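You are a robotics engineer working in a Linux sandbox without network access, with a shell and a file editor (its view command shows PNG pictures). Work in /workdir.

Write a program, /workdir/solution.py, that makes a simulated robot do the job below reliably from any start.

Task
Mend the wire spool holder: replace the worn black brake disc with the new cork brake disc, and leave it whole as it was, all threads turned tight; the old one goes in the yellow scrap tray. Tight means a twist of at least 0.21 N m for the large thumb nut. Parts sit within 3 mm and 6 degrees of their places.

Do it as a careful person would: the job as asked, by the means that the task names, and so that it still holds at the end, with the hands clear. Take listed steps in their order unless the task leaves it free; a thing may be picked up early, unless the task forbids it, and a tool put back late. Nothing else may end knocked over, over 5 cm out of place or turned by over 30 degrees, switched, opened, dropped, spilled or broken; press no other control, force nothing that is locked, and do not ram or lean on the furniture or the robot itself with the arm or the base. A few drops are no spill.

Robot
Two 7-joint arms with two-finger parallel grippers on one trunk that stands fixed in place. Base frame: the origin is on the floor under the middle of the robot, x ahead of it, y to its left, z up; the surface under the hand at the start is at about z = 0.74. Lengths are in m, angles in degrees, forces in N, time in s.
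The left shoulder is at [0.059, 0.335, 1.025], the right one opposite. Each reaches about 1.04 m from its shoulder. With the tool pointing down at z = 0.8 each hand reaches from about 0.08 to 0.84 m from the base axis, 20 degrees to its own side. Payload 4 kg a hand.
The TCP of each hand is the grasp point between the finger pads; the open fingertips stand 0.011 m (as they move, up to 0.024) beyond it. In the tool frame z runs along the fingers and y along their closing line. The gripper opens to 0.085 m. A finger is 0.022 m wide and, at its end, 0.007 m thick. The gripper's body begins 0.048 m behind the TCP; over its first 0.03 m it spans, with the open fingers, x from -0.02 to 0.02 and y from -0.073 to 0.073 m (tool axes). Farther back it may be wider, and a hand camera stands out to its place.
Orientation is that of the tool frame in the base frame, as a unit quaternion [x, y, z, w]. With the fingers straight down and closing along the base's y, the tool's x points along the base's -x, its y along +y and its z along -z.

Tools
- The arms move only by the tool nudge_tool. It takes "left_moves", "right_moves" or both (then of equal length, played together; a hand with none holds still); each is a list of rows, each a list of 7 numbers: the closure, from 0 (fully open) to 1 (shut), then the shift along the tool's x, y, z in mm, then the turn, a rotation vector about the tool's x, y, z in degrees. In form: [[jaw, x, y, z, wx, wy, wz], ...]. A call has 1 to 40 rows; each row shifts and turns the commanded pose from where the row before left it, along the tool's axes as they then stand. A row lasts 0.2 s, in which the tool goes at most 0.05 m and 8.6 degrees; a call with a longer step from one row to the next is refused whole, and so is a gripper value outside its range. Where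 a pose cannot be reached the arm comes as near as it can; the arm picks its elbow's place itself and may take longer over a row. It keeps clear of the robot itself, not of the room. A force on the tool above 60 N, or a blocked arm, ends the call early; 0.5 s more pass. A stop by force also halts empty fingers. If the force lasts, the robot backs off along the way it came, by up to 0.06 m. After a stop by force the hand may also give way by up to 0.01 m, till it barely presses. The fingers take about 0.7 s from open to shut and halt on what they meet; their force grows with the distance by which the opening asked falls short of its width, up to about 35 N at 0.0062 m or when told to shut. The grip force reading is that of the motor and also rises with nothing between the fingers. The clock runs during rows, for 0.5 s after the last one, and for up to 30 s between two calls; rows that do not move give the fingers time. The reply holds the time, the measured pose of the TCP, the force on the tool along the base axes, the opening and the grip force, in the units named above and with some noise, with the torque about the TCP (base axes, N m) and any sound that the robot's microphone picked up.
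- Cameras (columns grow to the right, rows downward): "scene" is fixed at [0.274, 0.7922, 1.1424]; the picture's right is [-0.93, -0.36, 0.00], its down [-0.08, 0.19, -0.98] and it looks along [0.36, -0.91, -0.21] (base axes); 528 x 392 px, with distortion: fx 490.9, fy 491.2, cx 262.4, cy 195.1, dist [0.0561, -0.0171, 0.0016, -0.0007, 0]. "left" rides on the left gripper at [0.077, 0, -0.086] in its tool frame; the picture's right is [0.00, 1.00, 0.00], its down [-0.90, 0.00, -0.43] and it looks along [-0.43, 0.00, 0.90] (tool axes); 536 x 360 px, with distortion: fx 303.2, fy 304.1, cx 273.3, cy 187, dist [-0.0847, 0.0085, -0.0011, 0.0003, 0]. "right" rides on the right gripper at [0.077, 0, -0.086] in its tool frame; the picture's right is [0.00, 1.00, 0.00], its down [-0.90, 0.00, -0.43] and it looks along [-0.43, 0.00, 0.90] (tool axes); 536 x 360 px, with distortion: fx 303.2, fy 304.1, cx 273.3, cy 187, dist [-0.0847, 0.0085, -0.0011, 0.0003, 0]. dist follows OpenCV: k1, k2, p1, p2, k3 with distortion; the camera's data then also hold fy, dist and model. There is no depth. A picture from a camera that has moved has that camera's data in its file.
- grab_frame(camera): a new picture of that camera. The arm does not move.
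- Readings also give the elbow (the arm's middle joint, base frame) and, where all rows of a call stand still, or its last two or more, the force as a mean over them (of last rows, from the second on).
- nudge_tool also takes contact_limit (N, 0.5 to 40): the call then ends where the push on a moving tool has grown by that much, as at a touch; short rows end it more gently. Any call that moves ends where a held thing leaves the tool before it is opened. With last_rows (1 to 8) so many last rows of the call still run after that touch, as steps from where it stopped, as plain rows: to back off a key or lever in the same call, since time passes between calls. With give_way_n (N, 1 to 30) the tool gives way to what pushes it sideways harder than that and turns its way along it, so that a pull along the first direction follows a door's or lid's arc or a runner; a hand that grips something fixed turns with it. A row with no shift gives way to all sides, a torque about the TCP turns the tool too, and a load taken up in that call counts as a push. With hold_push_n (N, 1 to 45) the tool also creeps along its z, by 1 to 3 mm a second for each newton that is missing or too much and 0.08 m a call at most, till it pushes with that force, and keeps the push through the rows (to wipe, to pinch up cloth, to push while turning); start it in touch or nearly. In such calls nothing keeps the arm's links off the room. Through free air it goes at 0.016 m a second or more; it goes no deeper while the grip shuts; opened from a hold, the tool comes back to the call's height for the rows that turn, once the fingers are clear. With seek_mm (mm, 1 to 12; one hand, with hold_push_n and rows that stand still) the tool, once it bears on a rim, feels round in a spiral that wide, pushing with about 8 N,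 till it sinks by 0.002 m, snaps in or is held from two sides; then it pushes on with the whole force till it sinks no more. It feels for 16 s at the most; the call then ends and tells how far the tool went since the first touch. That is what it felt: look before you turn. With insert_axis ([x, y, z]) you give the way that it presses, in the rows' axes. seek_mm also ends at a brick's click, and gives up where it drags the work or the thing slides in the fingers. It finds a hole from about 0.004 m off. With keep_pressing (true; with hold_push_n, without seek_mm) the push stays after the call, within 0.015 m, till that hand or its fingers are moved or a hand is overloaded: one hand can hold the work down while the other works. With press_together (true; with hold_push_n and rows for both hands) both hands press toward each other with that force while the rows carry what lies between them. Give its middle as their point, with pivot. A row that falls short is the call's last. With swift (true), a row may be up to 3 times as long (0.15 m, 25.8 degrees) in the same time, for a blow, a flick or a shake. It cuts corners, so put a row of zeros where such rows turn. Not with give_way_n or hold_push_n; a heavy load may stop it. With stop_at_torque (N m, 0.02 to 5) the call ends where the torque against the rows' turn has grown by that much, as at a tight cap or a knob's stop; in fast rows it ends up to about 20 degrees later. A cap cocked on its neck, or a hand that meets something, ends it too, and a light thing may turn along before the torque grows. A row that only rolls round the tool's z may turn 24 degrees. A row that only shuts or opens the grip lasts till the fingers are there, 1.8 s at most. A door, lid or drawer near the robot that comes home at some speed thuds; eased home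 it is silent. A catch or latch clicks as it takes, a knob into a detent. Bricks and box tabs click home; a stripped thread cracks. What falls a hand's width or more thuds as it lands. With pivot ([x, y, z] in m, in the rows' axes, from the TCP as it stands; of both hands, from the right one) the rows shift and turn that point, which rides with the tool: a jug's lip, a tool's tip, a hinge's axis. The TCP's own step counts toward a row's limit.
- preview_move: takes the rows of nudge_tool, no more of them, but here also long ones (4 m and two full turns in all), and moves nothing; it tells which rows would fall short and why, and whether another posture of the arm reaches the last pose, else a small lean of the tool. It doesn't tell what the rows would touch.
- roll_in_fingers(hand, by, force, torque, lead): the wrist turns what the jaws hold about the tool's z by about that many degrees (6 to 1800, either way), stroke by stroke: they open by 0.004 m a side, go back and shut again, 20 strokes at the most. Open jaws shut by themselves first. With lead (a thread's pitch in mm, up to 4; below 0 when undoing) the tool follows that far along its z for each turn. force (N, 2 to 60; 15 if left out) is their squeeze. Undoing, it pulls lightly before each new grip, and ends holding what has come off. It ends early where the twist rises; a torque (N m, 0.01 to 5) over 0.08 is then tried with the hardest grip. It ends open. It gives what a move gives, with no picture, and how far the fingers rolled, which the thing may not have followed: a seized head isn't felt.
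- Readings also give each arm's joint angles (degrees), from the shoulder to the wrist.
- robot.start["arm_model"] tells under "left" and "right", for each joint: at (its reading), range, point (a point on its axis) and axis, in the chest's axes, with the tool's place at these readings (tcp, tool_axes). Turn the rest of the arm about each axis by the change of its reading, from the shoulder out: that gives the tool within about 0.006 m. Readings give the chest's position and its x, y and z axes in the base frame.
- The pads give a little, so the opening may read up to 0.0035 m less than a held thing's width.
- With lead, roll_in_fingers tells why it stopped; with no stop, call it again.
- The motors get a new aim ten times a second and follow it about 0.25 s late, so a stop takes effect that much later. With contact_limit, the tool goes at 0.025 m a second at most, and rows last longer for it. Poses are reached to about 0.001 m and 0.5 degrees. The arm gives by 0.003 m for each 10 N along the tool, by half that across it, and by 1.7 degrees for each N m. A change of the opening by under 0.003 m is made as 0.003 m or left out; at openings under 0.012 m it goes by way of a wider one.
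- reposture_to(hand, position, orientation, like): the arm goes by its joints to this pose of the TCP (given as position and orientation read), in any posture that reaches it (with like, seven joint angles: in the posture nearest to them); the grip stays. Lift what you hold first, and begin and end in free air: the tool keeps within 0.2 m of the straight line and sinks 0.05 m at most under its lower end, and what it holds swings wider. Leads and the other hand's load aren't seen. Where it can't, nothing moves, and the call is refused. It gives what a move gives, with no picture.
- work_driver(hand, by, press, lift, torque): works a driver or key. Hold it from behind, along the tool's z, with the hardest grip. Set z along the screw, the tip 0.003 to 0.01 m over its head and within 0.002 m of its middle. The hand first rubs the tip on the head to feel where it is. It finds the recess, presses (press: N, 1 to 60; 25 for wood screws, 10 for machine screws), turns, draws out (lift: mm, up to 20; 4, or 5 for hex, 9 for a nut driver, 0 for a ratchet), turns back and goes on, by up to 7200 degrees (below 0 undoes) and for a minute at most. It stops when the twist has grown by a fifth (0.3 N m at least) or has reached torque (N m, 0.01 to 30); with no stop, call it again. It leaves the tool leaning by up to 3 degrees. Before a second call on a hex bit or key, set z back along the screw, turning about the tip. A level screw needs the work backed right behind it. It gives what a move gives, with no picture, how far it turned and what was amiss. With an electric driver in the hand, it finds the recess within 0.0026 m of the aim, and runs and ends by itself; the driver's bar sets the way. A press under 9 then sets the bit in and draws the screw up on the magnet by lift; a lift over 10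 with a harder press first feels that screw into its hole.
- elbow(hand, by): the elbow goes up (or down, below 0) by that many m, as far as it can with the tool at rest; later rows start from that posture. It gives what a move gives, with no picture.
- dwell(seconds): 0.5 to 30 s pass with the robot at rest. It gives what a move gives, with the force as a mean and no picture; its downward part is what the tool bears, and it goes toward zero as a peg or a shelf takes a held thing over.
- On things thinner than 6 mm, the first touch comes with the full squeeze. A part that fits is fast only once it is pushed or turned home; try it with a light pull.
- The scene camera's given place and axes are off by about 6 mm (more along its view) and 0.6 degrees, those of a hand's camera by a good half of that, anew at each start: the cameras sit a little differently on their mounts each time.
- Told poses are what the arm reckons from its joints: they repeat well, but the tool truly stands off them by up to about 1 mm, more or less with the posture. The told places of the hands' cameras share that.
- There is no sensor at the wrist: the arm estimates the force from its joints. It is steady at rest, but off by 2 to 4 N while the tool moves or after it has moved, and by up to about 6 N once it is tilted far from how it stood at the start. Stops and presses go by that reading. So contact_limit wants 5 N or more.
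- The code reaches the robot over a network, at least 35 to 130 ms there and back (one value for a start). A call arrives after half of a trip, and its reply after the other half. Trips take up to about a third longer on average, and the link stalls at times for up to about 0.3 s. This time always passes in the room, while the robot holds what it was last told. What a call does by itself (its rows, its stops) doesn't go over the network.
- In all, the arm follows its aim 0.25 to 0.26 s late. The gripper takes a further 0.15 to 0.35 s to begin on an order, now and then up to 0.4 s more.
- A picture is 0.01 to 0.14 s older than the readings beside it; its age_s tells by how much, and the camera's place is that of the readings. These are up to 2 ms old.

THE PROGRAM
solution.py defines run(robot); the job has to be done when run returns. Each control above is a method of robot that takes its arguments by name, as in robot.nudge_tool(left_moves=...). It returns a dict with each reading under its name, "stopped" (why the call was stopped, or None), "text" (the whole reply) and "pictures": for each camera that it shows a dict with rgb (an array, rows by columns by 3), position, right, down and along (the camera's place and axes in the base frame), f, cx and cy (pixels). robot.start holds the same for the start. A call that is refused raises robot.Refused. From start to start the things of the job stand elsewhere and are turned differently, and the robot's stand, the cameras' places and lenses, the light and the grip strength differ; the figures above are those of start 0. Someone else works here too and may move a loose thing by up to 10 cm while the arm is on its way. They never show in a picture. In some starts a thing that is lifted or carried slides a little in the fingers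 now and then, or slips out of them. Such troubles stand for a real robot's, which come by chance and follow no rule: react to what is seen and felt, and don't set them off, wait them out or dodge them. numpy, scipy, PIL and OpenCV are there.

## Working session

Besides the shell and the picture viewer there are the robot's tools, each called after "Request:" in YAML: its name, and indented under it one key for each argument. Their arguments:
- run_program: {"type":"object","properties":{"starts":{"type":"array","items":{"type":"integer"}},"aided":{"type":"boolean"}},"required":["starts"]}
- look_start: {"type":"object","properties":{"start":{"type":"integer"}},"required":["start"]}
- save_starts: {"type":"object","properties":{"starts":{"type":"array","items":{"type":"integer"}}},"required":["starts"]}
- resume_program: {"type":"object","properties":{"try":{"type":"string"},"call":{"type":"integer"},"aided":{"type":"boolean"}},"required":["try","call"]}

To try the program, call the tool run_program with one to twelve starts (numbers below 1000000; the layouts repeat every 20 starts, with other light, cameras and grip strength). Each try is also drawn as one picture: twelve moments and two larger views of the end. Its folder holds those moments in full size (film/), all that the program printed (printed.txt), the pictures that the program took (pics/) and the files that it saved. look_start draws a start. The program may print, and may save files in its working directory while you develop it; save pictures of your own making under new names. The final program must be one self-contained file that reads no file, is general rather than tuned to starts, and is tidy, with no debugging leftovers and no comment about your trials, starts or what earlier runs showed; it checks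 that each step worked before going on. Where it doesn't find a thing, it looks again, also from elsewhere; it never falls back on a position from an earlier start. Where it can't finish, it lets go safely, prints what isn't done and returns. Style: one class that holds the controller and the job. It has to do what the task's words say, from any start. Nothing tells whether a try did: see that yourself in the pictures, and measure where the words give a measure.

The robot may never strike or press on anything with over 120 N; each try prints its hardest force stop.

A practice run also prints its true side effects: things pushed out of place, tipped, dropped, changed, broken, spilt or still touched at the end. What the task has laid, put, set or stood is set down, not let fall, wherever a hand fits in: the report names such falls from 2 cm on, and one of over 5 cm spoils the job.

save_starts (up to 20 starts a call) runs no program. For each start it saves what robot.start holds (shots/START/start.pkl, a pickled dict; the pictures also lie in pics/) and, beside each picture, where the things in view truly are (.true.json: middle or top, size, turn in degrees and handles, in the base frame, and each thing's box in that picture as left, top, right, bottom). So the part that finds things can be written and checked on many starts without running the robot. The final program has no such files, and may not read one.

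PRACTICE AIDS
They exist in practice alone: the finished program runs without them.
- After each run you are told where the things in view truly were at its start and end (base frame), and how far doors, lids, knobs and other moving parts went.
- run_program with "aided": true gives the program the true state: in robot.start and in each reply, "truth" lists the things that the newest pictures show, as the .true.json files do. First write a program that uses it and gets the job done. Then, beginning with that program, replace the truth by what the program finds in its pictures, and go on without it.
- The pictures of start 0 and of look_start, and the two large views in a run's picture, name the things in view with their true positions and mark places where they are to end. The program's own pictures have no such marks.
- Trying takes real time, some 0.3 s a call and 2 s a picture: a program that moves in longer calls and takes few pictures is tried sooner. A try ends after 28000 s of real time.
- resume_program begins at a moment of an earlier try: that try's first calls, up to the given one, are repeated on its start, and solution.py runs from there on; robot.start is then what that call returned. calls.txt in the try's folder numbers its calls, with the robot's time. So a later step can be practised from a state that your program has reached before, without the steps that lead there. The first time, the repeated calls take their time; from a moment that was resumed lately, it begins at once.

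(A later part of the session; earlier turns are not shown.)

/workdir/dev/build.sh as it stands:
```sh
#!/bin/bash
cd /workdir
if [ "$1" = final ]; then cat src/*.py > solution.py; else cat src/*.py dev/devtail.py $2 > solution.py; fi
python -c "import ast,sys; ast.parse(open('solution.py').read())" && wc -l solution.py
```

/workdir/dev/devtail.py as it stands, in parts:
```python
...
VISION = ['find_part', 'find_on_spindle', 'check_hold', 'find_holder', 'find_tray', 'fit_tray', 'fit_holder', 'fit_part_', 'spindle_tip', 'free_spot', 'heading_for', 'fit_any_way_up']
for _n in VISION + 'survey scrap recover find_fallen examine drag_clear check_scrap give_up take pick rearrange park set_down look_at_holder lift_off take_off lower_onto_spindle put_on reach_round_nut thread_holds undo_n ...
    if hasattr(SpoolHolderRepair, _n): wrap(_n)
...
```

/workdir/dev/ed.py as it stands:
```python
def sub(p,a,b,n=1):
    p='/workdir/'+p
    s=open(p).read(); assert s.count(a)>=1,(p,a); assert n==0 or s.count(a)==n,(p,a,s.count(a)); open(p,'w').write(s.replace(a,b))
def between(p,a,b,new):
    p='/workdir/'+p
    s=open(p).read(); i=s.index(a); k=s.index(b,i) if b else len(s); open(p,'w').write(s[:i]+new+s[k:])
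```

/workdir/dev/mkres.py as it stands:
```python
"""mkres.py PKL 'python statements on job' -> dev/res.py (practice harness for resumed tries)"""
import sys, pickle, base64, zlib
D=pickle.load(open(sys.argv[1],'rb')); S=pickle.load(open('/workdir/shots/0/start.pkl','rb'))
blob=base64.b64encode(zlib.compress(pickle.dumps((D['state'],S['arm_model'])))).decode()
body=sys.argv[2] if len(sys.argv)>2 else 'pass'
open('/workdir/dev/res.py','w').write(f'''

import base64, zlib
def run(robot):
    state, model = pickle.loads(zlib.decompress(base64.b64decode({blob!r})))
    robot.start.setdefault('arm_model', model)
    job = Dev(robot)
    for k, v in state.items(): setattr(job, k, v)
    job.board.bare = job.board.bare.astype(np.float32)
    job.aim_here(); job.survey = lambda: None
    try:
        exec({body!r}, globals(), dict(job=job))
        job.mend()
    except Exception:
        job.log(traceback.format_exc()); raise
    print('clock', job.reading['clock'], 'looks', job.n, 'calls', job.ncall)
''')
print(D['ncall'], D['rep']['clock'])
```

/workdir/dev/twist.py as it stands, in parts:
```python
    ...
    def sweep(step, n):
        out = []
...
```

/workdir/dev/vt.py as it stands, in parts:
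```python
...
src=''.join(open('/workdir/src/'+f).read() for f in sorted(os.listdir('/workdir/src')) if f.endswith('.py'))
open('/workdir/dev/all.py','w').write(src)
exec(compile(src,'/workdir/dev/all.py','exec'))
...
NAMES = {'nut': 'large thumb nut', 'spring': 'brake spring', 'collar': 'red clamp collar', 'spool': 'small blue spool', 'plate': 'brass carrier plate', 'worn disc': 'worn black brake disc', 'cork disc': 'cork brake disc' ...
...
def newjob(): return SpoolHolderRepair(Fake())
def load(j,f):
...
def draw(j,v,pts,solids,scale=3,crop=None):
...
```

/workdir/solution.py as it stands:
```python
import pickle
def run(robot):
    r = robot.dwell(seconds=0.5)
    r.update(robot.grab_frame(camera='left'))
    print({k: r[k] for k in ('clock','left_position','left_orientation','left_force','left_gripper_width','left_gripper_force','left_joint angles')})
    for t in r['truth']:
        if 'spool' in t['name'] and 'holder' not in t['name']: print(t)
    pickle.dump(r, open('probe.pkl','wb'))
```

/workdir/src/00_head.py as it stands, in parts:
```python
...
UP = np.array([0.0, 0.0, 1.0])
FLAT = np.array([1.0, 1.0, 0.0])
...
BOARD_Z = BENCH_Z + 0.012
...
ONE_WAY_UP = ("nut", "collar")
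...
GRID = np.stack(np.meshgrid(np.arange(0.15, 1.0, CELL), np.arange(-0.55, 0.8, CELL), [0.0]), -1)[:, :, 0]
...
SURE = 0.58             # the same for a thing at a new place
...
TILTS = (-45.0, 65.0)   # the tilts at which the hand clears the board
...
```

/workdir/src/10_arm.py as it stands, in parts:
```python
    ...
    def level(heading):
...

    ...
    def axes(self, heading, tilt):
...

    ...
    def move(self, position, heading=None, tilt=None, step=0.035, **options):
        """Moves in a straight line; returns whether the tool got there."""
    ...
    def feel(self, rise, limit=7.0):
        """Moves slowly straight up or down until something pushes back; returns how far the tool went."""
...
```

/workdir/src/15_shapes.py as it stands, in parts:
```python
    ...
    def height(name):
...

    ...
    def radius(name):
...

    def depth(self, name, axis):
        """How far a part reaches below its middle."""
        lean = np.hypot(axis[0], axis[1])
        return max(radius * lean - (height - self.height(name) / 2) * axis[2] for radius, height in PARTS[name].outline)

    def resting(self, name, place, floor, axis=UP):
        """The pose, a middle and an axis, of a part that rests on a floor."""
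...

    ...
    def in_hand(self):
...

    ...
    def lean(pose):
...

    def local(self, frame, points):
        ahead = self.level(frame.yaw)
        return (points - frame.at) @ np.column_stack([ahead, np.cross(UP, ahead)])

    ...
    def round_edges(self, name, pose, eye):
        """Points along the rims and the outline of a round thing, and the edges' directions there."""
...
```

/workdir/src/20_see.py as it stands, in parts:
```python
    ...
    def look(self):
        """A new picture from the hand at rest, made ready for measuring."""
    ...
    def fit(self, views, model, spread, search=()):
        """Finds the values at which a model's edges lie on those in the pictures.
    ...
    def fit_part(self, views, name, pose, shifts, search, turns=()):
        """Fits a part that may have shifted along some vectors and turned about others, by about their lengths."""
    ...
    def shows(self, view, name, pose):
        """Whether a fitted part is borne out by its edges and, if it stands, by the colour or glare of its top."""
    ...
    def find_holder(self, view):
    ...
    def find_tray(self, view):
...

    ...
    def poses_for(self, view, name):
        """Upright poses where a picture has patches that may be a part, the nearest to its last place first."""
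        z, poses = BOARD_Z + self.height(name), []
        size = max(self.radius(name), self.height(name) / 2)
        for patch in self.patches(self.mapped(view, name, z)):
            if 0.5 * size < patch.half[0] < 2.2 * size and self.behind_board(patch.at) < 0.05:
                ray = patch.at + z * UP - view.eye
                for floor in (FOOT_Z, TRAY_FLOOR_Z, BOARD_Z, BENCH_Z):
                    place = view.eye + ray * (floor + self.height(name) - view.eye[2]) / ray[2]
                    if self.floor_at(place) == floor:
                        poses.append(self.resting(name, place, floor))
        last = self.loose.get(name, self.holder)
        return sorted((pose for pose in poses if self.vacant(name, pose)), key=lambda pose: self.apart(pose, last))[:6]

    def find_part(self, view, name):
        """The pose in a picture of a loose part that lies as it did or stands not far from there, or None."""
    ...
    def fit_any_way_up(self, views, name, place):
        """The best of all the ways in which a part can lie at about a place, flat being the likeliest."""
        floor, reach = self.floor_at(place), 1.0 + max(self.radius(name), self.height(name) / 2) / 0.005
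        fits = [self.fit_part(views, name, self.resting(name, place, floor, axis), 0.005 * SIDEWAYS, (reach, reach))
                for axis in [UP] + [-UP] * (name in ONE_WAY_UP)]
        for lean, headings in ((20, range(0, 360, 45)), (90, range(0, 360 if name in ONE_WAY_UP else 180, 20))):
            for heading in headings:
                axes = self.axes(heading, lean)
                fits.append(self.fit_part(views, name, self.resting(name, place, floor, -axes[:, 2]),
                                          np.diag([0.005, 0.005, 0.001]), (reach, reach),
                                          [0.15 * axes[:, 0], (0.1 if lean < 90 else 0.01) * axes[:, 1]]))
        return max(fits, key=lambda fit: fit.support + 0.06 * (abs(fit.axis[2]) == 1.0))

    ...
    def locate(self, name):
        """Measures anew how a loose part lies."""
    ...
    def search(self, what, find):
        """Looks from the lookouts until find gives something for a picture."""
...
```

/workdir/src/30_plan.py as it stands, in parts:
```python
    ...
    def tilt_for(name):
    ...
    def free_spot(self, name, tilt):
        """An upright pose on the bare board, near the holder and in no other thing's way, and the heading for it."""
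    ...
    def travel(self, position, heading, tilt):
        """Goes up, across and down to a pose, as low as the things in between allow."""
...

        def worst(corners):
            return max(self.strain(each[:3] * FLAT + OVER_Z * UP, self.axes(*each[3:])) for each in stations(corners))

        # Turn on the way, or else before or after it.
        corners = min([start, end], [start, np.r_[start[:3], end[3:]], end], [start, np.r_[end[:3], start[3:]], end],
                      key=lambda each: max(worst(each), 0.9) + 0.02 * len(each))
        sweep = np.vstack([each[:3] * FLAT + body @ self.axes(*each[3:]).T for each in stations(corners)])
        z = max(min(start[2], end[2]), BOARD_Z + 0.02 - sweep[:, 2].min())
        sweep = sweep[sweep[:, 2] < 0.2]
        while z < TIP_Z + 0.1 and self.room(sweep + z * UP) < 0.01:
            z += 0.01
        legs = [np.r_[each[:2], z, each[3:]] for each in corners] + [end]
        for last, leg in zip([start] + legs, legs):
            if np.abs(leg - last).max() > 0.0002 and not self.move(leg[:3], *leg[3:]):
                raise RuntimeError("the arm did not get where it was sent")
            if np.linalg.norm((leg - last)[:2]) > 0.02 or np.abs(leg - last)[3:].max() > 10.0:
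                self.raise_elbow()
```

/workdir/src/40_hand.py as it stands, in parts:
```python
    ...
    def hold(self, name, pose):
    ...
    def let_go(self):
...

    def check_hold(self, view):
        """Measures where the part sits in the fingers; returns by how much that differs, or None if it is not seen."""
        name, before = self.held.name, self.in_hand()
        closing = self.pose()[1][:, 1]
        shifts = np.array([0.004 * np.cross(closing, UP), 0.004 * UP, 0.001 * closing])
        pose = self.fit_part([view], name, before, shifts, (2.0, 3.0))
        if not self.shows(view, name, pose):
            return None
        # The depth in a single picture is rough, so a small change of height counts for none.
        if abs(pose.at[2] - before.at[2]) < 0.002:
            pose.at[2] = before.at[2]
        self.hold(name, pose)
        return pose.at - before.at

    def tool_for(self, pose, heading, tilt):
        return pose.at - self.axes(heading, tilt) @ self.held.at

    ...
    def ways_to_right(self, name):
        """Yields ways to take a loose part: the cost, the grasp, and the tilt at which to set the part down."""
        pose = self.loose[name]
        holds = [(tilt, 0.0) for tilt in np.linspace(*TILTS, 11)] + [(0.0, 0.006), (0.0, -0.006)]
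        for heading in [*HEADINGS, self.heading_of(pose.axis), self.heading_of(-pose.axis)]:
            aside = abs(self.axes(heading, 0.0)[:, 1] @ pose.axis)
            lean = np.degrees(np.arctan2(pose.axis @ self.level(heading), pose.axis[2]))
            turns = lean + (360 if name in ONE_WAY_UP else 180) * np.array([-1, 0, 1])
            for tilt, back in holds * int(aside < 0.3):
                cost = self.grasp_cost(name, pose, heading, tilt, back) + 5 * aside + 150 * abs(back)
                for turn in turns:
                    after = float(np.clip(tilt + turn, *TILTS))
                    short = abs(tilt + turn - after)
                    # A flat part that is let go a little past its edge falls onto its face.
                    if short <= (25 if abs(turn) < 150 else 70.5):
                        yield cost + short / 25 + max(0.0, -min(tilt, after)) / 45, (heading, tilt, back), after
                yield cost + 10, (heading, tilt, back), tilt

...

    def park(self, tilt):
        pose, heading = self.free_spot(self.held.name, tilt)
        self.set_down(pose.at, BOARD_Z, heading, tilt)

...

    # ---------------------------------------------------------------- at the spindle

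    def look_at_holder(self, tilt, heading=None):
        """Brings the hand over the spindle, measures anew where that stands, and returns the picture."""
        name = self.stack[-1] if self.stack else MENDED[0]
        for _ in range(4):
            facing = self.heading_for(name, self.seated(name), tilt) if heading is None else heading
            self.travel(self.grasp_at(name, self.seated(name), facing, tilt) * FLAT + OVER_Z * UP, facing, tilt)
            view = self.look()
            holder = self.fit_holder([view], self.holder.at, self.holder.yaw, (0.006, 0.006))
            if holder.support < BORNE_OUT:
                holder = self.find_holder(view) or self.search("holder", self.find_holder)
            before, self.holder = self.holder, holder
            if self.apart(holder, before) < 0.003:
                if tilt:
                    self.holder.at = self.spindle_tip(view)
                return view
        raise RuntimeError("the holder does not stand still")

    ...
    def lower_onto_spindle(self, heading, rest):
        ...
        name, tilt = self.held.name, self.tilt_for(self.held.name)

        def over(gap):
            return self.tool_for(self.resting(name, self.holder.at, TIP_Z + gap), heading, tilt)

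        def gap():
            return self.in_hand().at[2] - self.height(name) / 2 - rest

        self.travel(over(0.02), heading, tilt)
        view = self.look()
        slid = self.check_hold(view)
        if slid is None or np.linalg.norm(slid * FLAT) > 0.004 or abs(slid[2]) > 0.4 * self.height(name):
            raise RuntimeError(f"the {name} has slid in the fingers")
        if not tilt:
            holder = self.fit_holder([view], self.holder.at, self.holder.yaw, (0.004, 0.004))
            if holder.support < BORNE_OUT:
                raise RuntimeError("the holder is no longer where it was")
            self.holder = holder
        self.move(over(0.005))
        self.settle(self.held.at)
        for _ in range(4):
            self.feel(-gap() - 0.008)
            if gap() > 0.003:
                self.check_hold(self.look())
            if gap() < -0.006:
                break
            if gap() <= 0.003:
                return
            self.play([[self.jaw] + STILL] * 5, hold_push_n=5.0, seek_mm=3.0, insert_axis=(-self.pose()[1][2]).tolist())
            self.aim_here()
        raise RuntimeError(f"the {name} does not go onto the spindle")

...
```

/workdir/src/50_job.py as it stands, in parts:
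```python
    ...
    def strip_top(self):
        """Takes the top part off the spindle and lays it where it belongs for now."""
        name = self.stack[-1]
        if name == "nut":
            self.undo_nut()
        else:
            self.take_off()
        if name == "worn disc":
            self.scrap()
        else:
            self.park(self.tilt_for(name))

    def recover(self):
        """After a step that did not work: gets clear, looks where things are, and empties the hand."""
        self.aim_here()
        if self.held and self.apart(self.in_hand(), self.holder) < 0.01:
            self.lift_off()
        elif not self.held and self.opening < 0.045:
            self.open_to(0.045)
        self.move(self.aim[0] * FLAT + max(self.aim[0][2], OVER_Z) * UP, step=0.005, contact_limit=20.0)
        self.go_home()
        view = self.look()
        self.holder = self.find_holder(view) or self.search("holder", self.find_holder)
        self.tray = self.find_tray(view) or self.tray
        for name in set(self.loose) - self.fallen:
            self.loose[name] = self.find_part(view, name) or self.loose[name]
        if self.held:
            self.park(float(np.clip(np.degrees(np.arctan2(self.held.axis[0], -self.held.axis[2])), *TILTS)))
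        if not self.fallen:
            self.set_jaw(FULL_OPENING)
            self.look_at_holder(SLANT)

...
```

```bash
cd /workdir; cat > /tmp/e3.py <<'EOF'
import sys; sys.path.insert(0,'/workdir/dev')
from ed import *
between('src/40_hand.py','    def check_hold(self, view):','    def tool_for(','''    def fit_held(self, view):
        """Fits the part in the fingers where it should be and, failing that, wherever it can have slid and swung to."""
        name, before, closing = self.held.name, self.in_hand(), self.pose()[1][:, 1]
        shifts = np.array([0.004 * np.cross(closing, UP), 0.004 * UP, 0.001 * closing])
        near = self.fit_part([view], name, before, shifts, (2.0, 3.0))
        if near.support > HELD_WELL:
            return near
        fits = []
        for swing in np.radians(np.arange(-90, 91, 15)):
            for drop in np.arange(0.0, self.size(name) + 0.015, 0.012):
                pose = SimpleNamespace(at=before.at - drop * UP, axis=Rotation.from_rotvec(swing * closing).apply(before.axis))
                fits.append(self.fit_part([view], name, pose, shifts, (5.0, 2.0), [0.15 * closing]))
        far = max(fits, key=lambda fit: fit.support)
        return far if far.support > max(near.support + 0.15, SURE) else near

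    def check_hold(self, view):
        """Measures where the part sits in the fingers; returns by how much that differs, or None if it is not seen."""
        name, before, pose = self.held.name, self.in_hand(), self.fit_held(view)
        if not self.shows(view, name, pose):
            return None
        # The depth in a single picture is rough, so a small change of height counts for none.
        if abs(pose.at[2] - before.at[2]) < 0.002:
            pose.at[2] = before.at[2]
        self.hold(name, pose)
        return pose.at - before.at

''')
sub('src/15_shapes.py','''    def depth(self, name, axis):''','''    def size(self, name):
        return max(self.radius(name), self.height(name) / 2)

    def depth(self, name, axis):''')
sub('src/20_see.py','''        z, poses = BOARD_Z + self.height(name), []
        size = max(self.radius(name), self.height(name) / 2)
''','''        z, size, poses = BOARD_Z + self.height(name), self.size(name), []
''')
sub('src/20_see.py','1.0 + max(self.radius(name), self.height(name) / 2) / 0.005','1.0 + self.size(name) / 0.005')
sub('src/00_head.py','STRAY = ','HELD_WELL = 0.65\nSTRAY = ')
EOF
python /tmp/e3.py; cat > dev/th.py <<'EOF'
import sys; sys.path.insert(0,'/workdir/dev')
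from vt import *
import collections
files=sorted(sum([glob.glob(f'/workdir/runs/{r}/p*.pkl') for r in sys.argv[1:]],[]))
j=newjob(); d=collections.defaultdict(list)
for f in files:
    if not any(t in f for t in ('lift_off','set_down','lower_onto')): continue
    v=load(j,f)
    if not j.held: continue
    name,before,closing=j.held.name,j.in_hand(),j.pose()[1][:,1]
    shifts = np.array([0.004 * np.cross(closing, UP), 0.004 * UP, 0.001 * closing])
    near=j.fit_part([v],name,before,shifts,(2.,3.))
    t=v.D['truth'].get(NAMES[name])
    e=(near.at-t['centre'])*1000 if t else np.zeros(3)
    d[name].append((near.support,*np.abs(e)))
    if np.abs(e).max()>3.5 or near.support<.6: print(f[14:],name,round(near.support,2),e,(near.at-before.at)*1000,t['tilt'])
for k,x in d.items(): x=np.array(x); print(k,len(x),np.percentile(x[:,0],[0,5,25,50,100]),x[:,1:].max(0))
EOF
python dev/th.py '024*' '030*' '018_start3[359]'
```

```text
024_start58/p045_lower_onto_spindle.pkl spool 0.47 [1.37 1.04 1.44] [ 1.13  1.51 -4.25] 2
024_start58/p056_lower_onto_spindle.pkl spring 0.51 [-0.65  3.49  7.64] [ 0.13 -0.14  0.22] 2
024_start58/p057_lower_onto_spindle.pkl spring 0.52 [-0.58  2.98  1.43] [ 0.2  -0.99 -6.27] 1
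nut 33 [0.85 0.88 0.91 0.94 0.98] [1.34 1.78 1.47]
spring 38 [0.51 0.74 0.84 0.89 0.97] [1.44 3.49 7.64]
collar 38 [0.63 0.67 0.72 0.73 0.79] [1.64 2.47 1.25]
spool 37 [0.47 0.71 0.83 0.86 0.91] [1.55 2.61 1.44]
plate 36 [0.84 0.86 0.89 0.93 0.98] [1.44 2.97 1.22]
worn disc 24 [0.83 0.83 0.86 0.9  0.95] [1.6  2.13 1.05]
cork disc 14 [0.91 0.91 0.93 0.94 0.99] [1.18 2.47 0.68]
```

```bash
cd /workdir; cat > /tmp/t.py <<'EOF'
import sys; sys.path.insert(0,'/workdir/dev')
from vt import *
j=newjob(); ims=[]
for f in ['024_start58/p045_lower_onto_spindle.pkl','024_start58/p055_lower_onto_spindle.pkl','024_start58/p056_lower_onto_spindle.pkl']:
    v=load(j,'runs/'+f); name=j.held.name; t=v.D['truth'][NAMES[name]]
    t0=time.time(); p=j.fit_held(v); print(f,name,p.support,(p.at-t['centre'])*1000,p.axis,j.lean(p),t,time.time()-t0)
    ims.append(draw(j,v,j.round_edges(name,p,v.eye)[0],{name:p},3,540))
cv2.imwrite('/tmp/a.png',np.hstack(ims))
EOF
python /tmp/t.py; grep -A12 "LOOK 45 " runs/024_start58/log.txt | cut -c1-200
```

```text
024_start58/p045_lower_onto_spindle.pkl spool 0.8103448275862069 [ 1.53  0.42 -0.1 ] [ 0.   -0.04  1.  ] 2.0303697476355005 {'name': 'small blue spool', 'centre': [0.538, 0.094, 0.95], 'size': [0.054, 0.054, 0.052], 'yaw': -88.0, 'tilt': 2, 'foot_top_z': [0.923, 0.977]} 8.415673732757568
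024_start58/p055_lower_onto_spindle.pkl spring 0.8133333333333334 [ 1.04  1.03 -0.85] [0. 0. 1.] 0.006204146631178468 {'name': 'brake spring', 'centre': [0.539, 0.092, 0.941], 'size': [0.02, 0.02, 0.022], 'yaw': -79.0, 'tilt': 0, 'foot_top_z': [0.93, 0.952]} 0.06342124938964844
024_start58/p056_lower_onto_spindle.pkl spring 0.5087719298245614 [-0.65  3.49  7.64] [0. 0. 1.] 0.1498678177868427 {'name': 'brake spring', 'centre': [0.539, 0.09, 0.898], 'size': [0.02, 0.02, 0.022], 'yaw': -77.0, 'tilt': 2, 'foot_top_z': [0.887, 0.909]} 2.6089022159576416
  444.5 #283     LOOK 45 h -90 t 55
  444.5 #283     < check_hold [ 0.0011  0.0015 -0.0043] ERR [1.4 1.  1.4] tilt 2 cpu 0.1
  445.4 #284     . nudge_tool 1 [0.5373, 0.0994, 0.9495] F [-2.0, 0.6, -5.9] w 0.0541 J [-16, 40, -20, 98, -52, 58, 125] 
  446.4 #285     . nudge_tool 2 [0.5376, 0.0996, 0.9506] F [-1.9, 0.8, -5.9] w 0.0541 J [-16, 40, -20, 98, -52, 58, 125] 
  447.3 #286     . nudge_tool 2 [0.5379, 0.0988, 0.9515] F [-1.3, 0.8, -6.3] w 0.0541 J [-16, 40, -20, 97, -52, 58, 124] 
  448.3 #287     . nudge_tool 2 [0.5379, 0.0985, 0.9506] F [-1.3, 0.9, -5.3] w 0.0541 J [-16, 40, -20, 97, -52, 58, 124] 
  449.2 #288     . nudge_tool 2 [0.5377, 0.0995, 0.9507] F [-1.5, 0.6, -5.5] w 0.0541 J [-16, 40, -20, 98, -52, 58, 125] 
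  454.7 #289     . nudge_tool 24 contact_limit=7.0 [0.5376, 0.0992, 0.842] F [-0.9, 1.9, -3.2] w 0.0541 J [-17, 53, -21, 100, -56, 49, 138] stopped in row 24 (left hand): the force on the tool changed
  455.8 #290    . nudge_tool 1 [0.5377, 0.0992, 0.8422] F [-0.8, 2.4, -0.2] w 0.0663 J [-17, 53, -21, 100, -56, 49, 138] 
  460.8 #291    . nudge_tool 22 contact_limit=12.0 [0.5381, 0.0994, 0.9492] F [1.2, 2.7, -3.4] w 0.0663 J [-17, 41, -21, 98, -52, 57, 125] 
  460.8 #291    > look_at_holder 55
  460.8 #291     < heading_for -90  cpu 0.0
  460.8 #291     > travel [0.5384 0.101  0.95  ] -90 55
```

View /tmp/a.png

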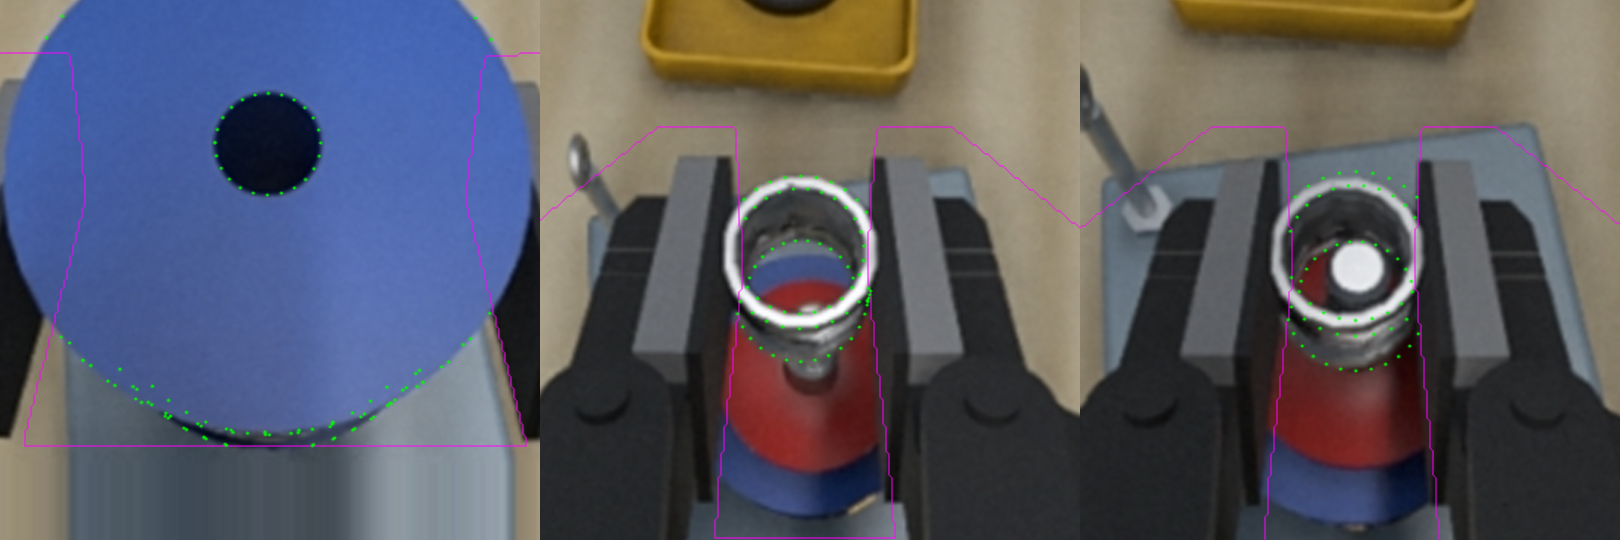

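```bash
cd /workdir; cat > /tmp/t.py <<'EOF'
import sys; sys.path.insert(0,'/workdir/dev')
from vt import *
j=newjob(); v=load(j,'runs/030_start111/p021_set_down.pkl'); D=v.D
r=pickle.load(open('runs/032_start111/probe.pkl','rb'))
j.robot.D=dict(pic=r['pictures']['left'],rep={k:x for k,x in r.items() if k!='pictures'}); v=j.look()
name='spool'; before=j.in_hand(); closing=j.pose()[1][:,1]
shifts = np.array([0.004 * np.cross(closing, UP), 0.004 * UP, 0.001 * closing])
near=j.fit_part([v],name,before,shifts,(2.,3.)); print('near',near.support,near.at*1000)
t0=time.time(); p=j.fit_held(v); print(p.support,p.at*1000,p.axis,j.lean(p),time.time()-t0,j.shows(v,name,p))
cv2.imwrite('/tmp/a.png',draw(j,v,j.round_edges(name,p,v.eye)[0],{name:p},2,540))
EOF
python /tmp/t.py; cat > dev/th2.py <<'EOF'
import sys; sys.path.insert(0,'/workdir/dev')
from vt import *
files=sorted(sum([glob.glob(f'/workdir/runs/{r}/p*.pkl') for r in sys.argv[1:]],[]))
j=newjob(); rng=np.random.default_rng(1)
for f in files:
    if not any(t in f for t in ('set_down','lower_onto')): continue
    v=load(j,f)
    if not j.held: continue
    name,true,closing=j.held.name,j.in_hand(),j.pose()[1][:,1]
    sw=rng.uniform(-60,60); drop=rng.uniform(0,j.size(name)+.005); fw=rng.uniform(-.6,.6)*j.size(name)
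    j.hold(name,SimpleNamespace(at=true.at+drop*UP+fw*np.cross(closing,UP),axis=Rotation.from_rotvec(np.radians(sw)*closing).apply(true.axis)))
    shifts = np.array([0.004 * np.cross(closing, UP), 0.004 * UP, 0.001 * closing])
    near=j.fit_part([v],name,j.in_hand(),shifts,(2.,3.))
    t0=time.time(); p=j.fit_held(v)
    print(f'{name:10s} sw {sw:4.0f} drop {drop*1000:3.0f} fw {fw*1000:3.0f} near {near.support:.2f} got {p.support:.2f} err',(p.at-true.at)*1000,'ang %.0f'%np.degrees(np.arccos(min(1,abs(p.axis@true.axis)))),'%.0fs'%(time.time()-t0),flush=True)
EOF
(timeout 500 python dev/th2.py 024_start103 024_start40 > /tmp/fp1.txt 2>&1 &
timeout 500 python dev/th2.py 024_start49 030_start111 > /tmp/fp2.txt 2>&1; wait); cat /tmp/fp1.txt /tmp/fp2.txt | sort
```

```text
near 0.32142857142857145 [556.61 289.78 814.51]
0.7241379310344828 [557.79 276.67 802.82] [-0.01  0.69  0.73] 43.369995313877865 8.846933364868164 True
collar     sw    1 drop  12 fw   6 near 0.66 got 0.66 err [-0.18 -0.05 -0.78] ang 1 0s
collar     sw    1 drop  12 fw   6 near 0.72 got 0.72 err [0.02 0.14 0.3 ] ang 1 0s
collar     sw    2 drop   3 fw   3 near 0.74 got 0.74 err [-0.09  0.07  0.11] ang 2 0s
collar     sw    2 drop   3 fw   3 near 0.75 got 0.75 err [-1.78 -0.39 -0.32] ang 2 0s
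collar     sw   39 drop  10 fw   1 near 0.46 got 0.74 err [-0.12 -0.08 -0.54] ang 1 3s
collar     sw   39 drop  10 fw   1 near 0.46 got 0.75 err [ 0.11 -0.4  -0.71] ang 2 3s
collar     sw  -27 drop   4 fw  11 near 0.34 got 0.77 err [ 1.24  1.1  -0.02] ang 1 3s
collar     sw  -34 drop  15 fw   7 near 0.24 got 0.74 err [-0.74  0.13  0.17] ang 0 3s
collar     sw  -34 drop  15 fw   7 near 0.29 got 0.76 err [0.41 0.06 0.91] ang 1 3s
cork disc  sw   43 drop  26 fw  -1 near 0.27 got 0.94 err [-0.34 -0.53 -0.37] ang 1 4s
cork disc  sw   43 drop  26 fw  -1 near 0.31 got 0.96 err [0.71 0.73 0.16] ang 0 4s
cork disc  sw  -26 drop  15 fw  14 near 0.31 got 0.96 err [-0.17 -0.14 -1.04] ang 3 3s
cork disc  sw  -36 drop   8 fw   7 near 0.28 got 0.95 err [ 0.61 -1.41 -0.02] ang 0 3s
cork disc  sw  -36 drop   8 fw   7 near 0.31 got 0.97 err [ 0.51  0.05 -0.34] ang 1 3s
nut        sw    1 drop  20 fw  -7 near 0.88 got 0.88 err [ 1.47 -1.57  0.29] ang 1 0s
nut        sw    1 drop  20 fw  -7 near 0.89 got 0.89 err [-0.6  -0.97 -0.29] ang 1 0s
nut        sw   47 drop   9 fw   2 near 0.20 got 0.92 err [-0.19  0.53 -0.76] ang 0 3s
nut        sw   47 drop   9 fw   2 near 0.22 got 0.95 err [ 0.82  0.12 -0.4 ] ang 0 3s
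nut        sw  -53 drop  13 fw   7 near 0.37 got 1.00 err [ 1.31 -0.52  0.69] ang 0 3s
nut        sw  -53 drop  13 fw   7 near 0.39 got 0.97 err [-1.73  2.02 -1.06] ang 2 3s
nut        sw  -55 drop  11 fw  -1 near 0.44 got 0.88 err [-0.38 -1.99 -0.94] ang 0 3s
nut        sw  -55 drop  11 fw  -1 near 0.55 got 0.95 err [ 1.1   0.15 -0.65] ang 0 3s
plate      sw   34 drop   6 fw  10 near 0.51 got 0.97 err [ 0.42 -0.28 -0.93] ang 2 4s
plate      sw   34 drop   6 fw  10 near 0.59 got 0.97 err [-0.2  -0.3  -0.74] ang 1 4s
plate      sw   55 drop  23 fw   1 near 0.29 got 0.95 err [-0.76  0.11 -0.76] ang 1 3s
plate      sw  -20 drop  25 fw  -6 near 0.30 got 0.96 err [ 0.28  0.72 -1.2 ] ang 2 3s
plate      sw  -20 drop  25 fw  -6 near 0.30 got 0.97 err [ 0.31 -0.14 -0.83] ang 1 3s
plate      sw  -26 drop  16 fw  16 near 0.22 got 0.96 err [ 0.51 -0.66 -1.25] ang 2 4s
plate      sw  -27 drop   0 fw   5 near 0.36 got 0.97 err [-0.28  1.17 -1.12] ang 1 4s
plate      sw  -27 drop   0 fw   5 near 0.38 got 0.97 err [-0.95 -0.16 -0.85] ang 2 4s
spool      sw   26 drop  27 fw  -7 near 0.16 got 0.85 err [ 0.1  -0.49 -0.34] ang 0 9s
spool      sw   26 drop  27 fw  -7 near 0.21 got 0.88 err [ 0.83 -1.17 -0.71] ang 2 8s
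spool      sw   55 drop  23 fw   1 near 0.25 got 0.89 err [ 0.15 -0.06 -2.36] ang 0 9s
spool      sw  -27 drop   5 fw  15 near 0.25 got 0.86 err [-0.33  0.39 -0.32] ang 0 8s
spool      sw  -42 drop  26 fw   6 near 0.10 got 0.87 err [-0.25 -0.01 -0.77] ang 0 8s
spool      sw  -42 drop  26 fw   6 near 0.15 got 0.87 err [-0.21 -0.2   0.1 ] ang 0 9s
spool      sw  -57 drop  24 fw   1 near 0.16 got 0.92 err [-0.34 -0.45 -0.32] ang 0 8s
spool      sw  -57 drop  24 fw   1 near 0.20 got 0.89 err [-0.19  0.09 -0.44] ang 0 8s
spring     sw   11 drop   4 fw   4 near 0.60 got 0.86 err [ 0.4  -0.01  1.39] ang 0 2s
spring     sw   11 drop   4 fw   4 near 0.75 got 0.75 err [ 0.23 -2.89 -2.72] ang 11 0s
spring     sw   33 drop  10 fw   6 near 0.47 got 0.77 err [-0.73 11.48 10.65] ang 28 3s
spring     sw   33 drop  10 fw   6 near 0.58 got 0.84 err [ 0.36 -0.09  1.45] ang 0 3s
spring     sw   54 drop   5 fw  -1 near 0.42 got 0.78 err [-0.14  1.1   0.86] ang 0 3s
spring     sw   54 drop   5 fw  -1 near 0.50 got 0.95 err [ 0.21 -0.47 -1.17] ang 0 2s
spring     sw   56 drop   2 fw  -0 near 0.46 got 0.86 err [-0.65 -5.64 -3.64] ang 23 2s
spring     sw   56 drop   2 fw  -0 near 0.52 got 0.94 err [0.55 0.56 0.5 ] ang 0 2s
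worn disc  sw   -6 drop   4 fw  -3 near 0.62 got 0.95 err [-0.14 -0.04 -1.35] ang 2 3s
worn disc  sw   -6 drop   4 fw  -3 near 0.65 got 0.65 err [ 0.13 -0.25  1.53] ang 6 0s
worn disc  sw  -37 drop   2 fw  11 near 0.34 got 0.85 err [-0.3  -0.24 -1.97] ang 2 4s
worn disc  sw  -37 drop   2 fw  11 near 0.38 got 0.95 err [ 0.15 -0.84 -0.93] ang 2 4s
```

View /tmp/a.png

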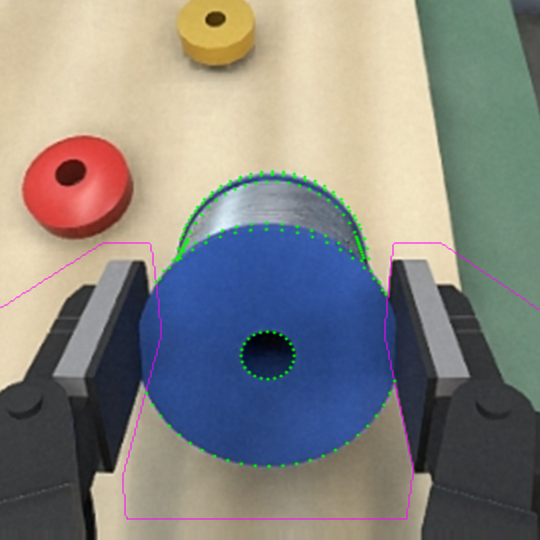

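```bash
cd /workdir; cat > /tmp/e4.py <<'EOF'
import sys; sys.path.insert(0,'/workdir/dev')
from ed import *
sub('src/40_hand.py','''            for drop in np.arange(0.0, self.size(name) + 0.015, 0.012):
                pose = SimpleNamespace(at=before.at - drop * UP, axis=Rotation.from_rotvec(swing * closing).apply(before.axis))
''','''            axis = Rotation.from_rotvec(swing * closing).apply(before.axis)
            for drop in np.arange(0.0, self.size(name) + 0.015, 0.012):
                pose = SimpleNamespace(at=before.at - drop * UP, axis=axis)
''')
sub('src/00_head.py','HELD_WELL = 0.65\n','HELD_WELL = 0.65        # the same for a part that has not slid in the fingers\n')
sub('src/15_shapes.py','''    def local(self, frame, points):''','''    def nod(self, axis, heading):
        """How far an axis leans towards a heading, which is by how much more a hand has to tilt to right it."""
        return np.degrees(np.arctan2(axis @ self.level(heading), axis[2]))

    def local(self, frame, points):''')
sub('src/40_hand.py','''            lean = np.degrees(np.arctan2(pose.axis @ self.level(heading), pose.axis[2]))
            turns = lean + (360 if name in ONE_WAY_UP else 180) * np.array([-1, 0, 1])
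''','''            turns = self.nod(pose.axis, heading) + (360 if name in ONE_WAY_UP else 180) * np.array([-1, 0, 1])
''')
between('src/40_hand.py','    def park(self, tilt):','    # ---------------------------------------------------------------- at the spindle','''    def park(self, tilt=None):
        """Sets the part in the hand down on a free spot, upright unless a tilt is given."""
        if tilt is None:
            tilt = float(np.clip(5 * round((self.tilt + self.nod(self.in_hand().axis, self.heading)) / 5), *TILTS))
        pose, heading = self.free_spot(self.held.name, tilt)
        self.set_down(pose.at, BOARD_Z, heading, tilt)

    def hover(self, place, floor, heading, tilt):
        """Brings the part in the hand over a place, and makes up for it if the part has swung on the way."""
        for _ in range(3):
            pose = self.resting(self.held.name, place, floor, self.axes(heading, tilt) @ self.held.axis)
            self.travel(self.tool_for(pose, heading, tilt) + 0.05 * UP, heading, tilt)
            self.check_hold(self.look())
            swing = (self.nod(self.in_hand().axis, heading) - self.nod(pose.axis, heading) + 180.0) % 360.0 - 180.0
            tilt = float(np.clip(tilt + swing, *TILTS))
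            if abs(tilt - self.tilt) < 4.0:
                return

    def set_down(self, place, floor, heading, tilt):
        """Lowers the part in the hand till it rests, lets go and sees that it is there."""
        def gap():
            return self.in_hand().at[2] - self.depth(name, self.in_hand().axis) - floor

        name, seen = self.held.name, True
        self.hover(place, floor, heading, tilt)
        for _ in range(2):
            self.feel(-gap() - 0.012)
            if gap() < 0.004:
                break
            seen = self.check_hold(self.look()) is not None
        if seen and gap() > 0.012:
            self.board.bare[np.linalg.norm(GRID - place * FLAT, axis=2) < 0.04] = 0.0
            raise RuntimeError(f"something is in the way where the {name} should go")
        pose = self.in_hand()
        self.loose[name] = self.resting(name, pose.at, floor)
        self.let_go()
        self.move(self.aim[0] + (2 * self.depth(name, pose.axis) + 0.035) * UP)
        if self.lean(pose) < 30 and (found := self.find_part(self.look(), name)):
            self.loose[name] = found
        else:
            self.locate(name)

''')
sub('src/40_hand.py','''        self.travel(over(0.02), heading, tilt)
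        view = self.look()
        slid = self.check_hold(view)
        if slid is None or np.linalg.norm(slid * FLAT) > 0.004 or abs(slid[2]) > 0.4 * self.height(name):
            raise RuntimeError(f"the {name} has slid in the fingers")
''','''        self.travel(over(max(0.02, self.height(name))), heading, tilt)
        view = self.look()
        slid = self.check_hold(view)
        if slid is None or (np.abs(slid) > [0.004, 0.004, 0.4 * self.height(name)]).any() or self.lean(self.in_hand()) > 5:
            self.park()
            raise RuntimeError(f"the {name} has slid in the fingers")
'''.replace('''        if slid is None or (np.abs(slid) > [0.004, 0.004, 0.4 * self.height(name)]).any() or self.lean(self.in_hand()) > 5:
''','''        most = [0.004, 0.004, min(0.4 * self.height(name), 0.012)]
        if slid is None or (np.abs(slid) > most).any() or self.lean(self.in_hand()) > 5:
'''))
sub('src/40_hand.py','''            if gap() < -0.006:
                break
''','''            if gap() < -0.006 or self.lean(self.in_hand()) > 15:
                break
''')
sub('src/30_plan.py','''        z = max(min(start[2], end[2]), BOARD_Z + 0.02 - sweep[:, 2].min())
''','''        z = max(end[2] if self.held else min(start[2], end[2]), BOARD_Z + 0.02 - sweep[:, 2].min())
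''')
sub('src/50_job.py','self.park(self.tilt_for(name))','self.park()')
between('src/50_job.py','''        view = self.look()
        self.holder = self.find_holder(view) or self.search("holder", self.find_holder)''','        self.tray = self.find_tray(view) or self.tray\n        for name in set','''        view = self.look()
        self.holder = self.find_holder(view) or (self.holder if self.held else self.search("holder", self.find_holder))
''')
sub('src/50_job.py','self.park(float(np.clip(np.degrees(np.arctan2(self.held.axis[0], -self.held.axis[2])), *TILTS)))','self.park()')
sub('dev/devtail.py',"rearrange park set_down","rearrange park hover locate set_down")
EOF
python /tmp/e4.py; awk 'length>120{print FILENAME": "FNR": "$0}' src/*.py
cat > dev/th3.py <<'EOF'
import sys; sys.path.insert(0,'/workdir/dev')
import vt
from vt import *
vt.HELD_WELL=2
files=sorted(sum([glob.glob(f'/workdir/runs/{r}/p*.pkl') for r in sys.argv[1:]],[]))
j=newjob(); n=0
for f in files:
    if not any(t in f for t in ('lift_off','set_down','lower_onto')): continue
    v=load(j,f)
    if not j.held or j.held.name not in ('collar','spring'): continue
    true=j.in_hand(); p=j.fit_held(v); n+=1
    if p.axis@true.axis<0.99999: print(f[14:],j.held.name,round(p.support,2),(p.at-true.at)*1000,'ang %.0f'%np.degrees(np.arccos(min(1,abs(p.axis@true.axis)))),flush=True)
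print(n)
EOF
(timeout 500 python dev/th3.py 024_start103 024_start40 024_start104 024_start46 018_start39 > /tmp/fp1.txt 2>&1 &
timeout 500 python dev/th3.py 024_start49 030_start111 024_start52 024_start57 024_start58 > /tmp/fp2.txt 2>&1; wait); cat /tmp/fp1.txt /tmp/fp2.txt | sort
```

```text
024_start58/p057_lower_onto_spindle.pkl spring 0.8 [  0.03 -11.47 -22.22] ang 23
31
33
```

```bash
cd /workdir; python dev/mkres.py runs/030_start111/p021_set_down.pkl "job.set_down(np.array([.558,.29,.778]), BOARD_Z, -90.0, 55.0)"; dev/build.sh dev dev/res.py
```

```text
160 274.8
1600 solution.py
```

Request:
resume_program:
  try: "029_start111"
  call: 160
  aided: true

```text
start 111: the program ran to its end; ended at 803 s after 305 calls; force stops 0; side effects: none; picture: runs/033_start111/film.png
truly, at the start (base frame, m): spool holder foot middle [0.627, 0.009, 0.831], turned -69.0 degrees; cork brake disc middle [0.731, 0.145, 0.756], turned 92.0 degrees; brass carrier plate middle [0.627, 0.009, 0.8], turned -69.0 degrees; small blue spool middle [0.627, 0.009, 0.831], turned -69.0 degrees; red clamp collar middle [0.627, 0.009, 0.864], turned -69.0 degrees; brake spring middle [0.627, 0.009, 0.882], turned -69.0 degrees; large thumb nut middle [0.627, 0.009, 0.9], turned -69.0 degrees; worn black brake disc middle [0.627, 0.009, 0.792], turned -69.0 degrees; scrap tray top [0.659, -0.184, 0.756], turned -89.0 degrees
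truly, at the end (base frame, m): spool holder foot middle [0.628, 0.009, 0.831], turned -69.0 degrees; cork brake disc middle [0.627, 0.009, 0.792], turned 73.0 degrees; brass carrier plate middle [0.628, 0.009, 0.8], turned -63.0 degrees; small blue spool middle [0.627, 0.009, 0.831], turned -75.0 degrees; red clamp collar middle [0.628, 0.009, 0.864], turned -70.0 degrees; brake spring middle [0.627, 0.008, 0.882], turned -68.0 degrees; large thumb nut middle [0.628, 0.009, 0.9], turned -11.0 degrees; worn black brake disc middle [0.659, -0.182, 0.76], turned -74.0 degrees; scrap tray top [0.66, -0.185, 0.756], turned -89.0 degrees; spool holder board middle [0.657, 0.006, 0.746], turned -89.0 degrees
truly, parts that move: brown mailer right inner wall turns from 90 (shut) to 0 (open) degrees: -0 at the start, -0 to -0 on the way, -0 at the end
The cork disc is fitted, the nut is tight and the worn disc lies in the tray.
clock 803.0 looks 46 calls 305
```

```bash
cd /workdir; head -32 runs/033_start111/log.txt | cut -c1-200; grep -c "!" runs/033_start111/log.txt; grep -B3 -A2 "! creep\|in the hand's way" runs/024_start103/log.txt runs/024_start52/log.txt | cut -c1-260 | head -40
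```

```text
  278.4 #0     > set_down [0.558 0.29  0.778] 0.752 -90 55
  278.4 #0      > hover [0.558 0.29  0.778] 0.752 -90 55
  278.4 #0       > travel [0.5575 0.2975 0.8337] -90 55
  279.2 #1        . nudge_tool 1 [0.5567, 0.2971, 0.8336] F [-0.2, -4.5, -7.1] w 0.052 J [-29, 57, -9, 86, -45, 72, 141] 
  279.9 #2        . nudge_tool 1 [0.5578, 0.2974, 0.8334] F [-0.8, -5.0, -7.1] w 0.052 J [-29, 57, -9, 85, -45, 72, 140] 
  281.0 #4       LOOK 1 h -90 t 55
  281.0 #4       < check_hold [ 0.0005 -0.0131 -0.0235] ERR [0.6 0.9 0.4] tilt 43 cpu 7.8
  281.0 #4       > travel [0.557  0.285  0.8634] -90 11.65
  289.6 #5        . nudge_tool 1 [0.5577, 0.2972, 0.8638] F [0.3, -4.6, -8.5] w 0.052 J [-29, 54, -9, 85, -44, 74, 138] 
  291.3 #6        . nudge_tool 6 [0.5574, 0.2848, 0.8643] F [0.9, -1.5, -5.6] w 0.052 J [3, 37, 9, 92, -21, 54, 107] 
  292.3 #8       LOOK 2 h -90 t 12
  292.3 #8       < check_hold [-0.0003 -0.0003  0.    ] ERR [-0.1 -0.5  1.5] tilt 1 cpu 0.1
  295.6 #9      . nudge_tool 13 contact_limit=7.0 [0.5574, 0.2855, 0.8145] F [0.3, -0.3, -3.9] w 0.052 J [2, 41, 7, 94, -22, 48, 108] stopped in row 13 (left hand): the force on the tool changed by as
  296.8 #10     . nudge_tool 1 [0.5571, 0.285, 0.8146] F [0.3, -0.9, -2.7] w 0.066 J [2, 41, 7, 94, -22, 48, 108] 
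  298.0 #11     . nudge_tool 3 [0.5571, 0.2852, 0.9026] F [0.1, -1.5, -1.4] w 0.066 J [3, 34, 8, 89, -19, 60, 104] 
  299.1 #13     LOOK 3 h -90 t 12
  299.1 #13     < find_part spool <at=[0.5575 0.2901 0.778 ] axis=[0. 0. 1.] support=0.9314> ERR [0.5 0.1 0. ] tilt 0 cpu 0.1
  299.1 #13    > take_off
  299.1 #13     > look_at_holder 55
  299.1 #13      < heading_for -90  cpu 0.0
  299.1 #13      > travel [0.6282 0.017  0.95  ] -90 55
  300.4 #14       . nudge_tool 2 [0.557, 0.2852, 0.9514] F [-0.3, -1.7, -1.5] w 0.066 J [3, 30, 8, 85, -17, 67, 101] 
  302.7 #15       . nudge_tool 8 [0.6286, 0.017, 0.9519] F [-0.8, -4.7, -3.7] w 0.066 J [-1, 49, -12, 76, -54, 61, 113] 
  303.4 #16       . nudge_tool 1 [0.6292, 0.0169, 0.9496] F [-1.4, -3.7, -3.3] w 0.066 J [-1, 49, -12, 76, -54, 61, 113] 
  304.4 #18      LOOK 4 h -90 t 55
  304.4 #18      < fit_holder <at=[0.6282 0.0097 0.    ] yaw=-69.25 support=0.8051>  cpu 0.2
  304.4 #18      < spindle_tip [0.6284 0.0098 0.    ]  cpu 0.0
  304.4 #18     < look_at_holder view ERR [   0.4    0.8 -831. ] tilt 0 cpu 0.4
  304.4 #18     < find_on_spindle plate <at=[0.6276 0.0095 0.8008] axis=[0. 0. 1.] support=0.9872> ERR [0.6 0.5 0.8] tilt 0 cpu 0.1
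  305.5 #19     . nudge_tool 1 [0.6292, 0.0169, 0.9497] F [-1.4, -3.7, -3.3] w 0.066 J [-1, 49, -12, 76, -54, 61, 113] 
  311.4 #20     . nudge_tool 27 contact_limit=7.0 [0.6288, 0.0172, 0.8176] F [1.2, -3.8, -2.8] w 0.066 J [-2, 62, -14, 78, -58, 53, 127] 
  312.4 #21     . nudge_tool 2 [0.6288, 0.0171, 0.818] F [1.2, -3.7, -2.9] w 0.066 J [-2, 62, -14, 78, -58, 53, 127] 
0
runs/024_start103/log.txt-  146.3 #60     > lift_off
runs/024_start103/log.txt-  147.5 #61      . nudge_tool 3 contact_limit=12.0 [0.5475, 0.0681, 0.948] F [-1.5, -0.6, -2.5] w 0.0316 J [61, 54, 77, 73, -52, 90, -102] 
runs/024_start103/log.txt-  148.2 #62      . nudge_tool 1 contact_limit=12.0 [0.5474, 0.0681, 0.9479] F [-1.5, -0.7, -2.4] w 0.0316 J [61, 54, 77, 73, -52, 90, -102] 
runs/024_start103/log.txt:  148.2 #62     ! lift_off something is in the hand's way
runs/024_start103/log.txt:  148.2 #62    ! undo_nut something is in the hand's way
runs/024_start103/log.txt-  148.2 #62    > recover
runs/024_start103/log.txt-  148.2 #62     > lift_off
--
runs/024_start52/log.txt-  157.2 #64     > lift_off
runs/024_start52/log.txt-  158.4 #65      . nudge_tool 3 contact_limit=12.0 [0.5269, 0.1675, 0.9438] F [1.7, -1.2, -1.4] w 0.0316 J [60, 52, 83, 87, -52, 87, -86] 
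runs/024_start52/log.txt-  159.2 #66      . nudge_tool 1 contact_limit=12.0 [0.527, 0.1678, 0.9437] F [1.6, -1.2, -1.4] w 0.0316 J [60, 52, 83, 87, -52, 87, -86] 
runs/024_start52/log.txt:  159.2 #66     ! lift_off something is in the hand's way
runs/024_start52/log.txt:  159.2 #66    ! undo_nut something is in the hand's way
runs/024_start52/log.txt-  159.2 #66    > recover
runs/024_start52/log.txt-  159.2 #66     > lift_off
```

```bash
cd /workdir; cat dev/drop.py; ls -la --time-style=full-iso runs/029_start10[67]/film.png runs/029_start111/film.png runs/030_start111/film.png runs/033_start111/film.png
```

```text
MOST_SETBACKS = 40
SEED = 1
CHANCE = 0.6


class Drop(Dev):
    def __init__(self, robot):
        super().__init__(robot)
        self.rng = np.random.default_rng(SEED + int(1e4 * abs(robot.start['left_position'][0])))
        self.dropped = set()

    def move(self, position, heading=None, tilt=None, **kw):
        if self.held and np.linalg.norm((np.array(position) - self.aim[0])[:2]) > 0.05 and self.aim[0][2] > 0.88 and 'recover' not in self.where and 'rearrange' not in self.where:
            key = (self.held.name, 'lower_onto_spindle' in self.where or 'start_nut' in self.where)
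            if key not in self.dropped:
                self.dropped.add(key)
                if self.rng.random() < CHANCE:
                    u = self.rng.random() ** 1.5
                    u = 1 - u if key[1] else u
                    h = self.heading if heading is None else heading; t = self.tilt if tilt is None else tilt
                    super().move(self.aim[0] + u * (np.array(position) - self.aim[0]), self.heading + u * (h - self.heading), self.tilt + u * (t - self.tilt))
                    self.log('DROP', key, 'from spindle %.3f' % self.apart(self.in_hand(), self.holder))
                    print('DROP', key, 'from spindle %.3f' % self.apart(self.in_hand(), self.holder), 'call', self.ncall)
                    self.open_to(PARTS[key[0]].width + 0.004)
                    self.open_to(0.0)
        return super().move(position, heading, tilt, **kw)

    def find_fallen(self, name):
        try:
            return super().find_fallen(name)
        finally:
            t = self.truth.get(NAMES[name], {})
            print('   ', name, 'truly', t.get('centre'), 'tilt', t.get('tilt'), 'found', 'on spindle' if name in self.stack else short(self.loose.get(name)), name in self.fallen)


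def run(robot):
    job = Drop(robot)
    try:
        job.mend()
    except Exception:
        job.log(traceback.format_exc()); raise
    print('clock', job.reading['clock'], 'looks', job.n, 'calls', job.ncall)
-rw-r--r-- 1 agent agent 1239023 1970-01-01 00:00:00.000000000 +0000 runs/029_start106/film.png
-rw-r--r-- 1 agent agent 1206107 1970-01-01 00:00:00.000000000 +0000 runs/029_start107/film.png
-rw-r--r-- 1 agent agent 1292185 1970-01-01 00:00:00.000000000 +0000 runs/029_start111/film.png
-rw-r--r-- 1 agent agent 1304944 1970-01-01 00:00:00.000000000 +0000 runs/030_start111/film.png
-rw-r--r-- 1 agent agent 1321892 1970-01-01 00:00:00.000000000 +0000 runs/033_start111/film.png
```

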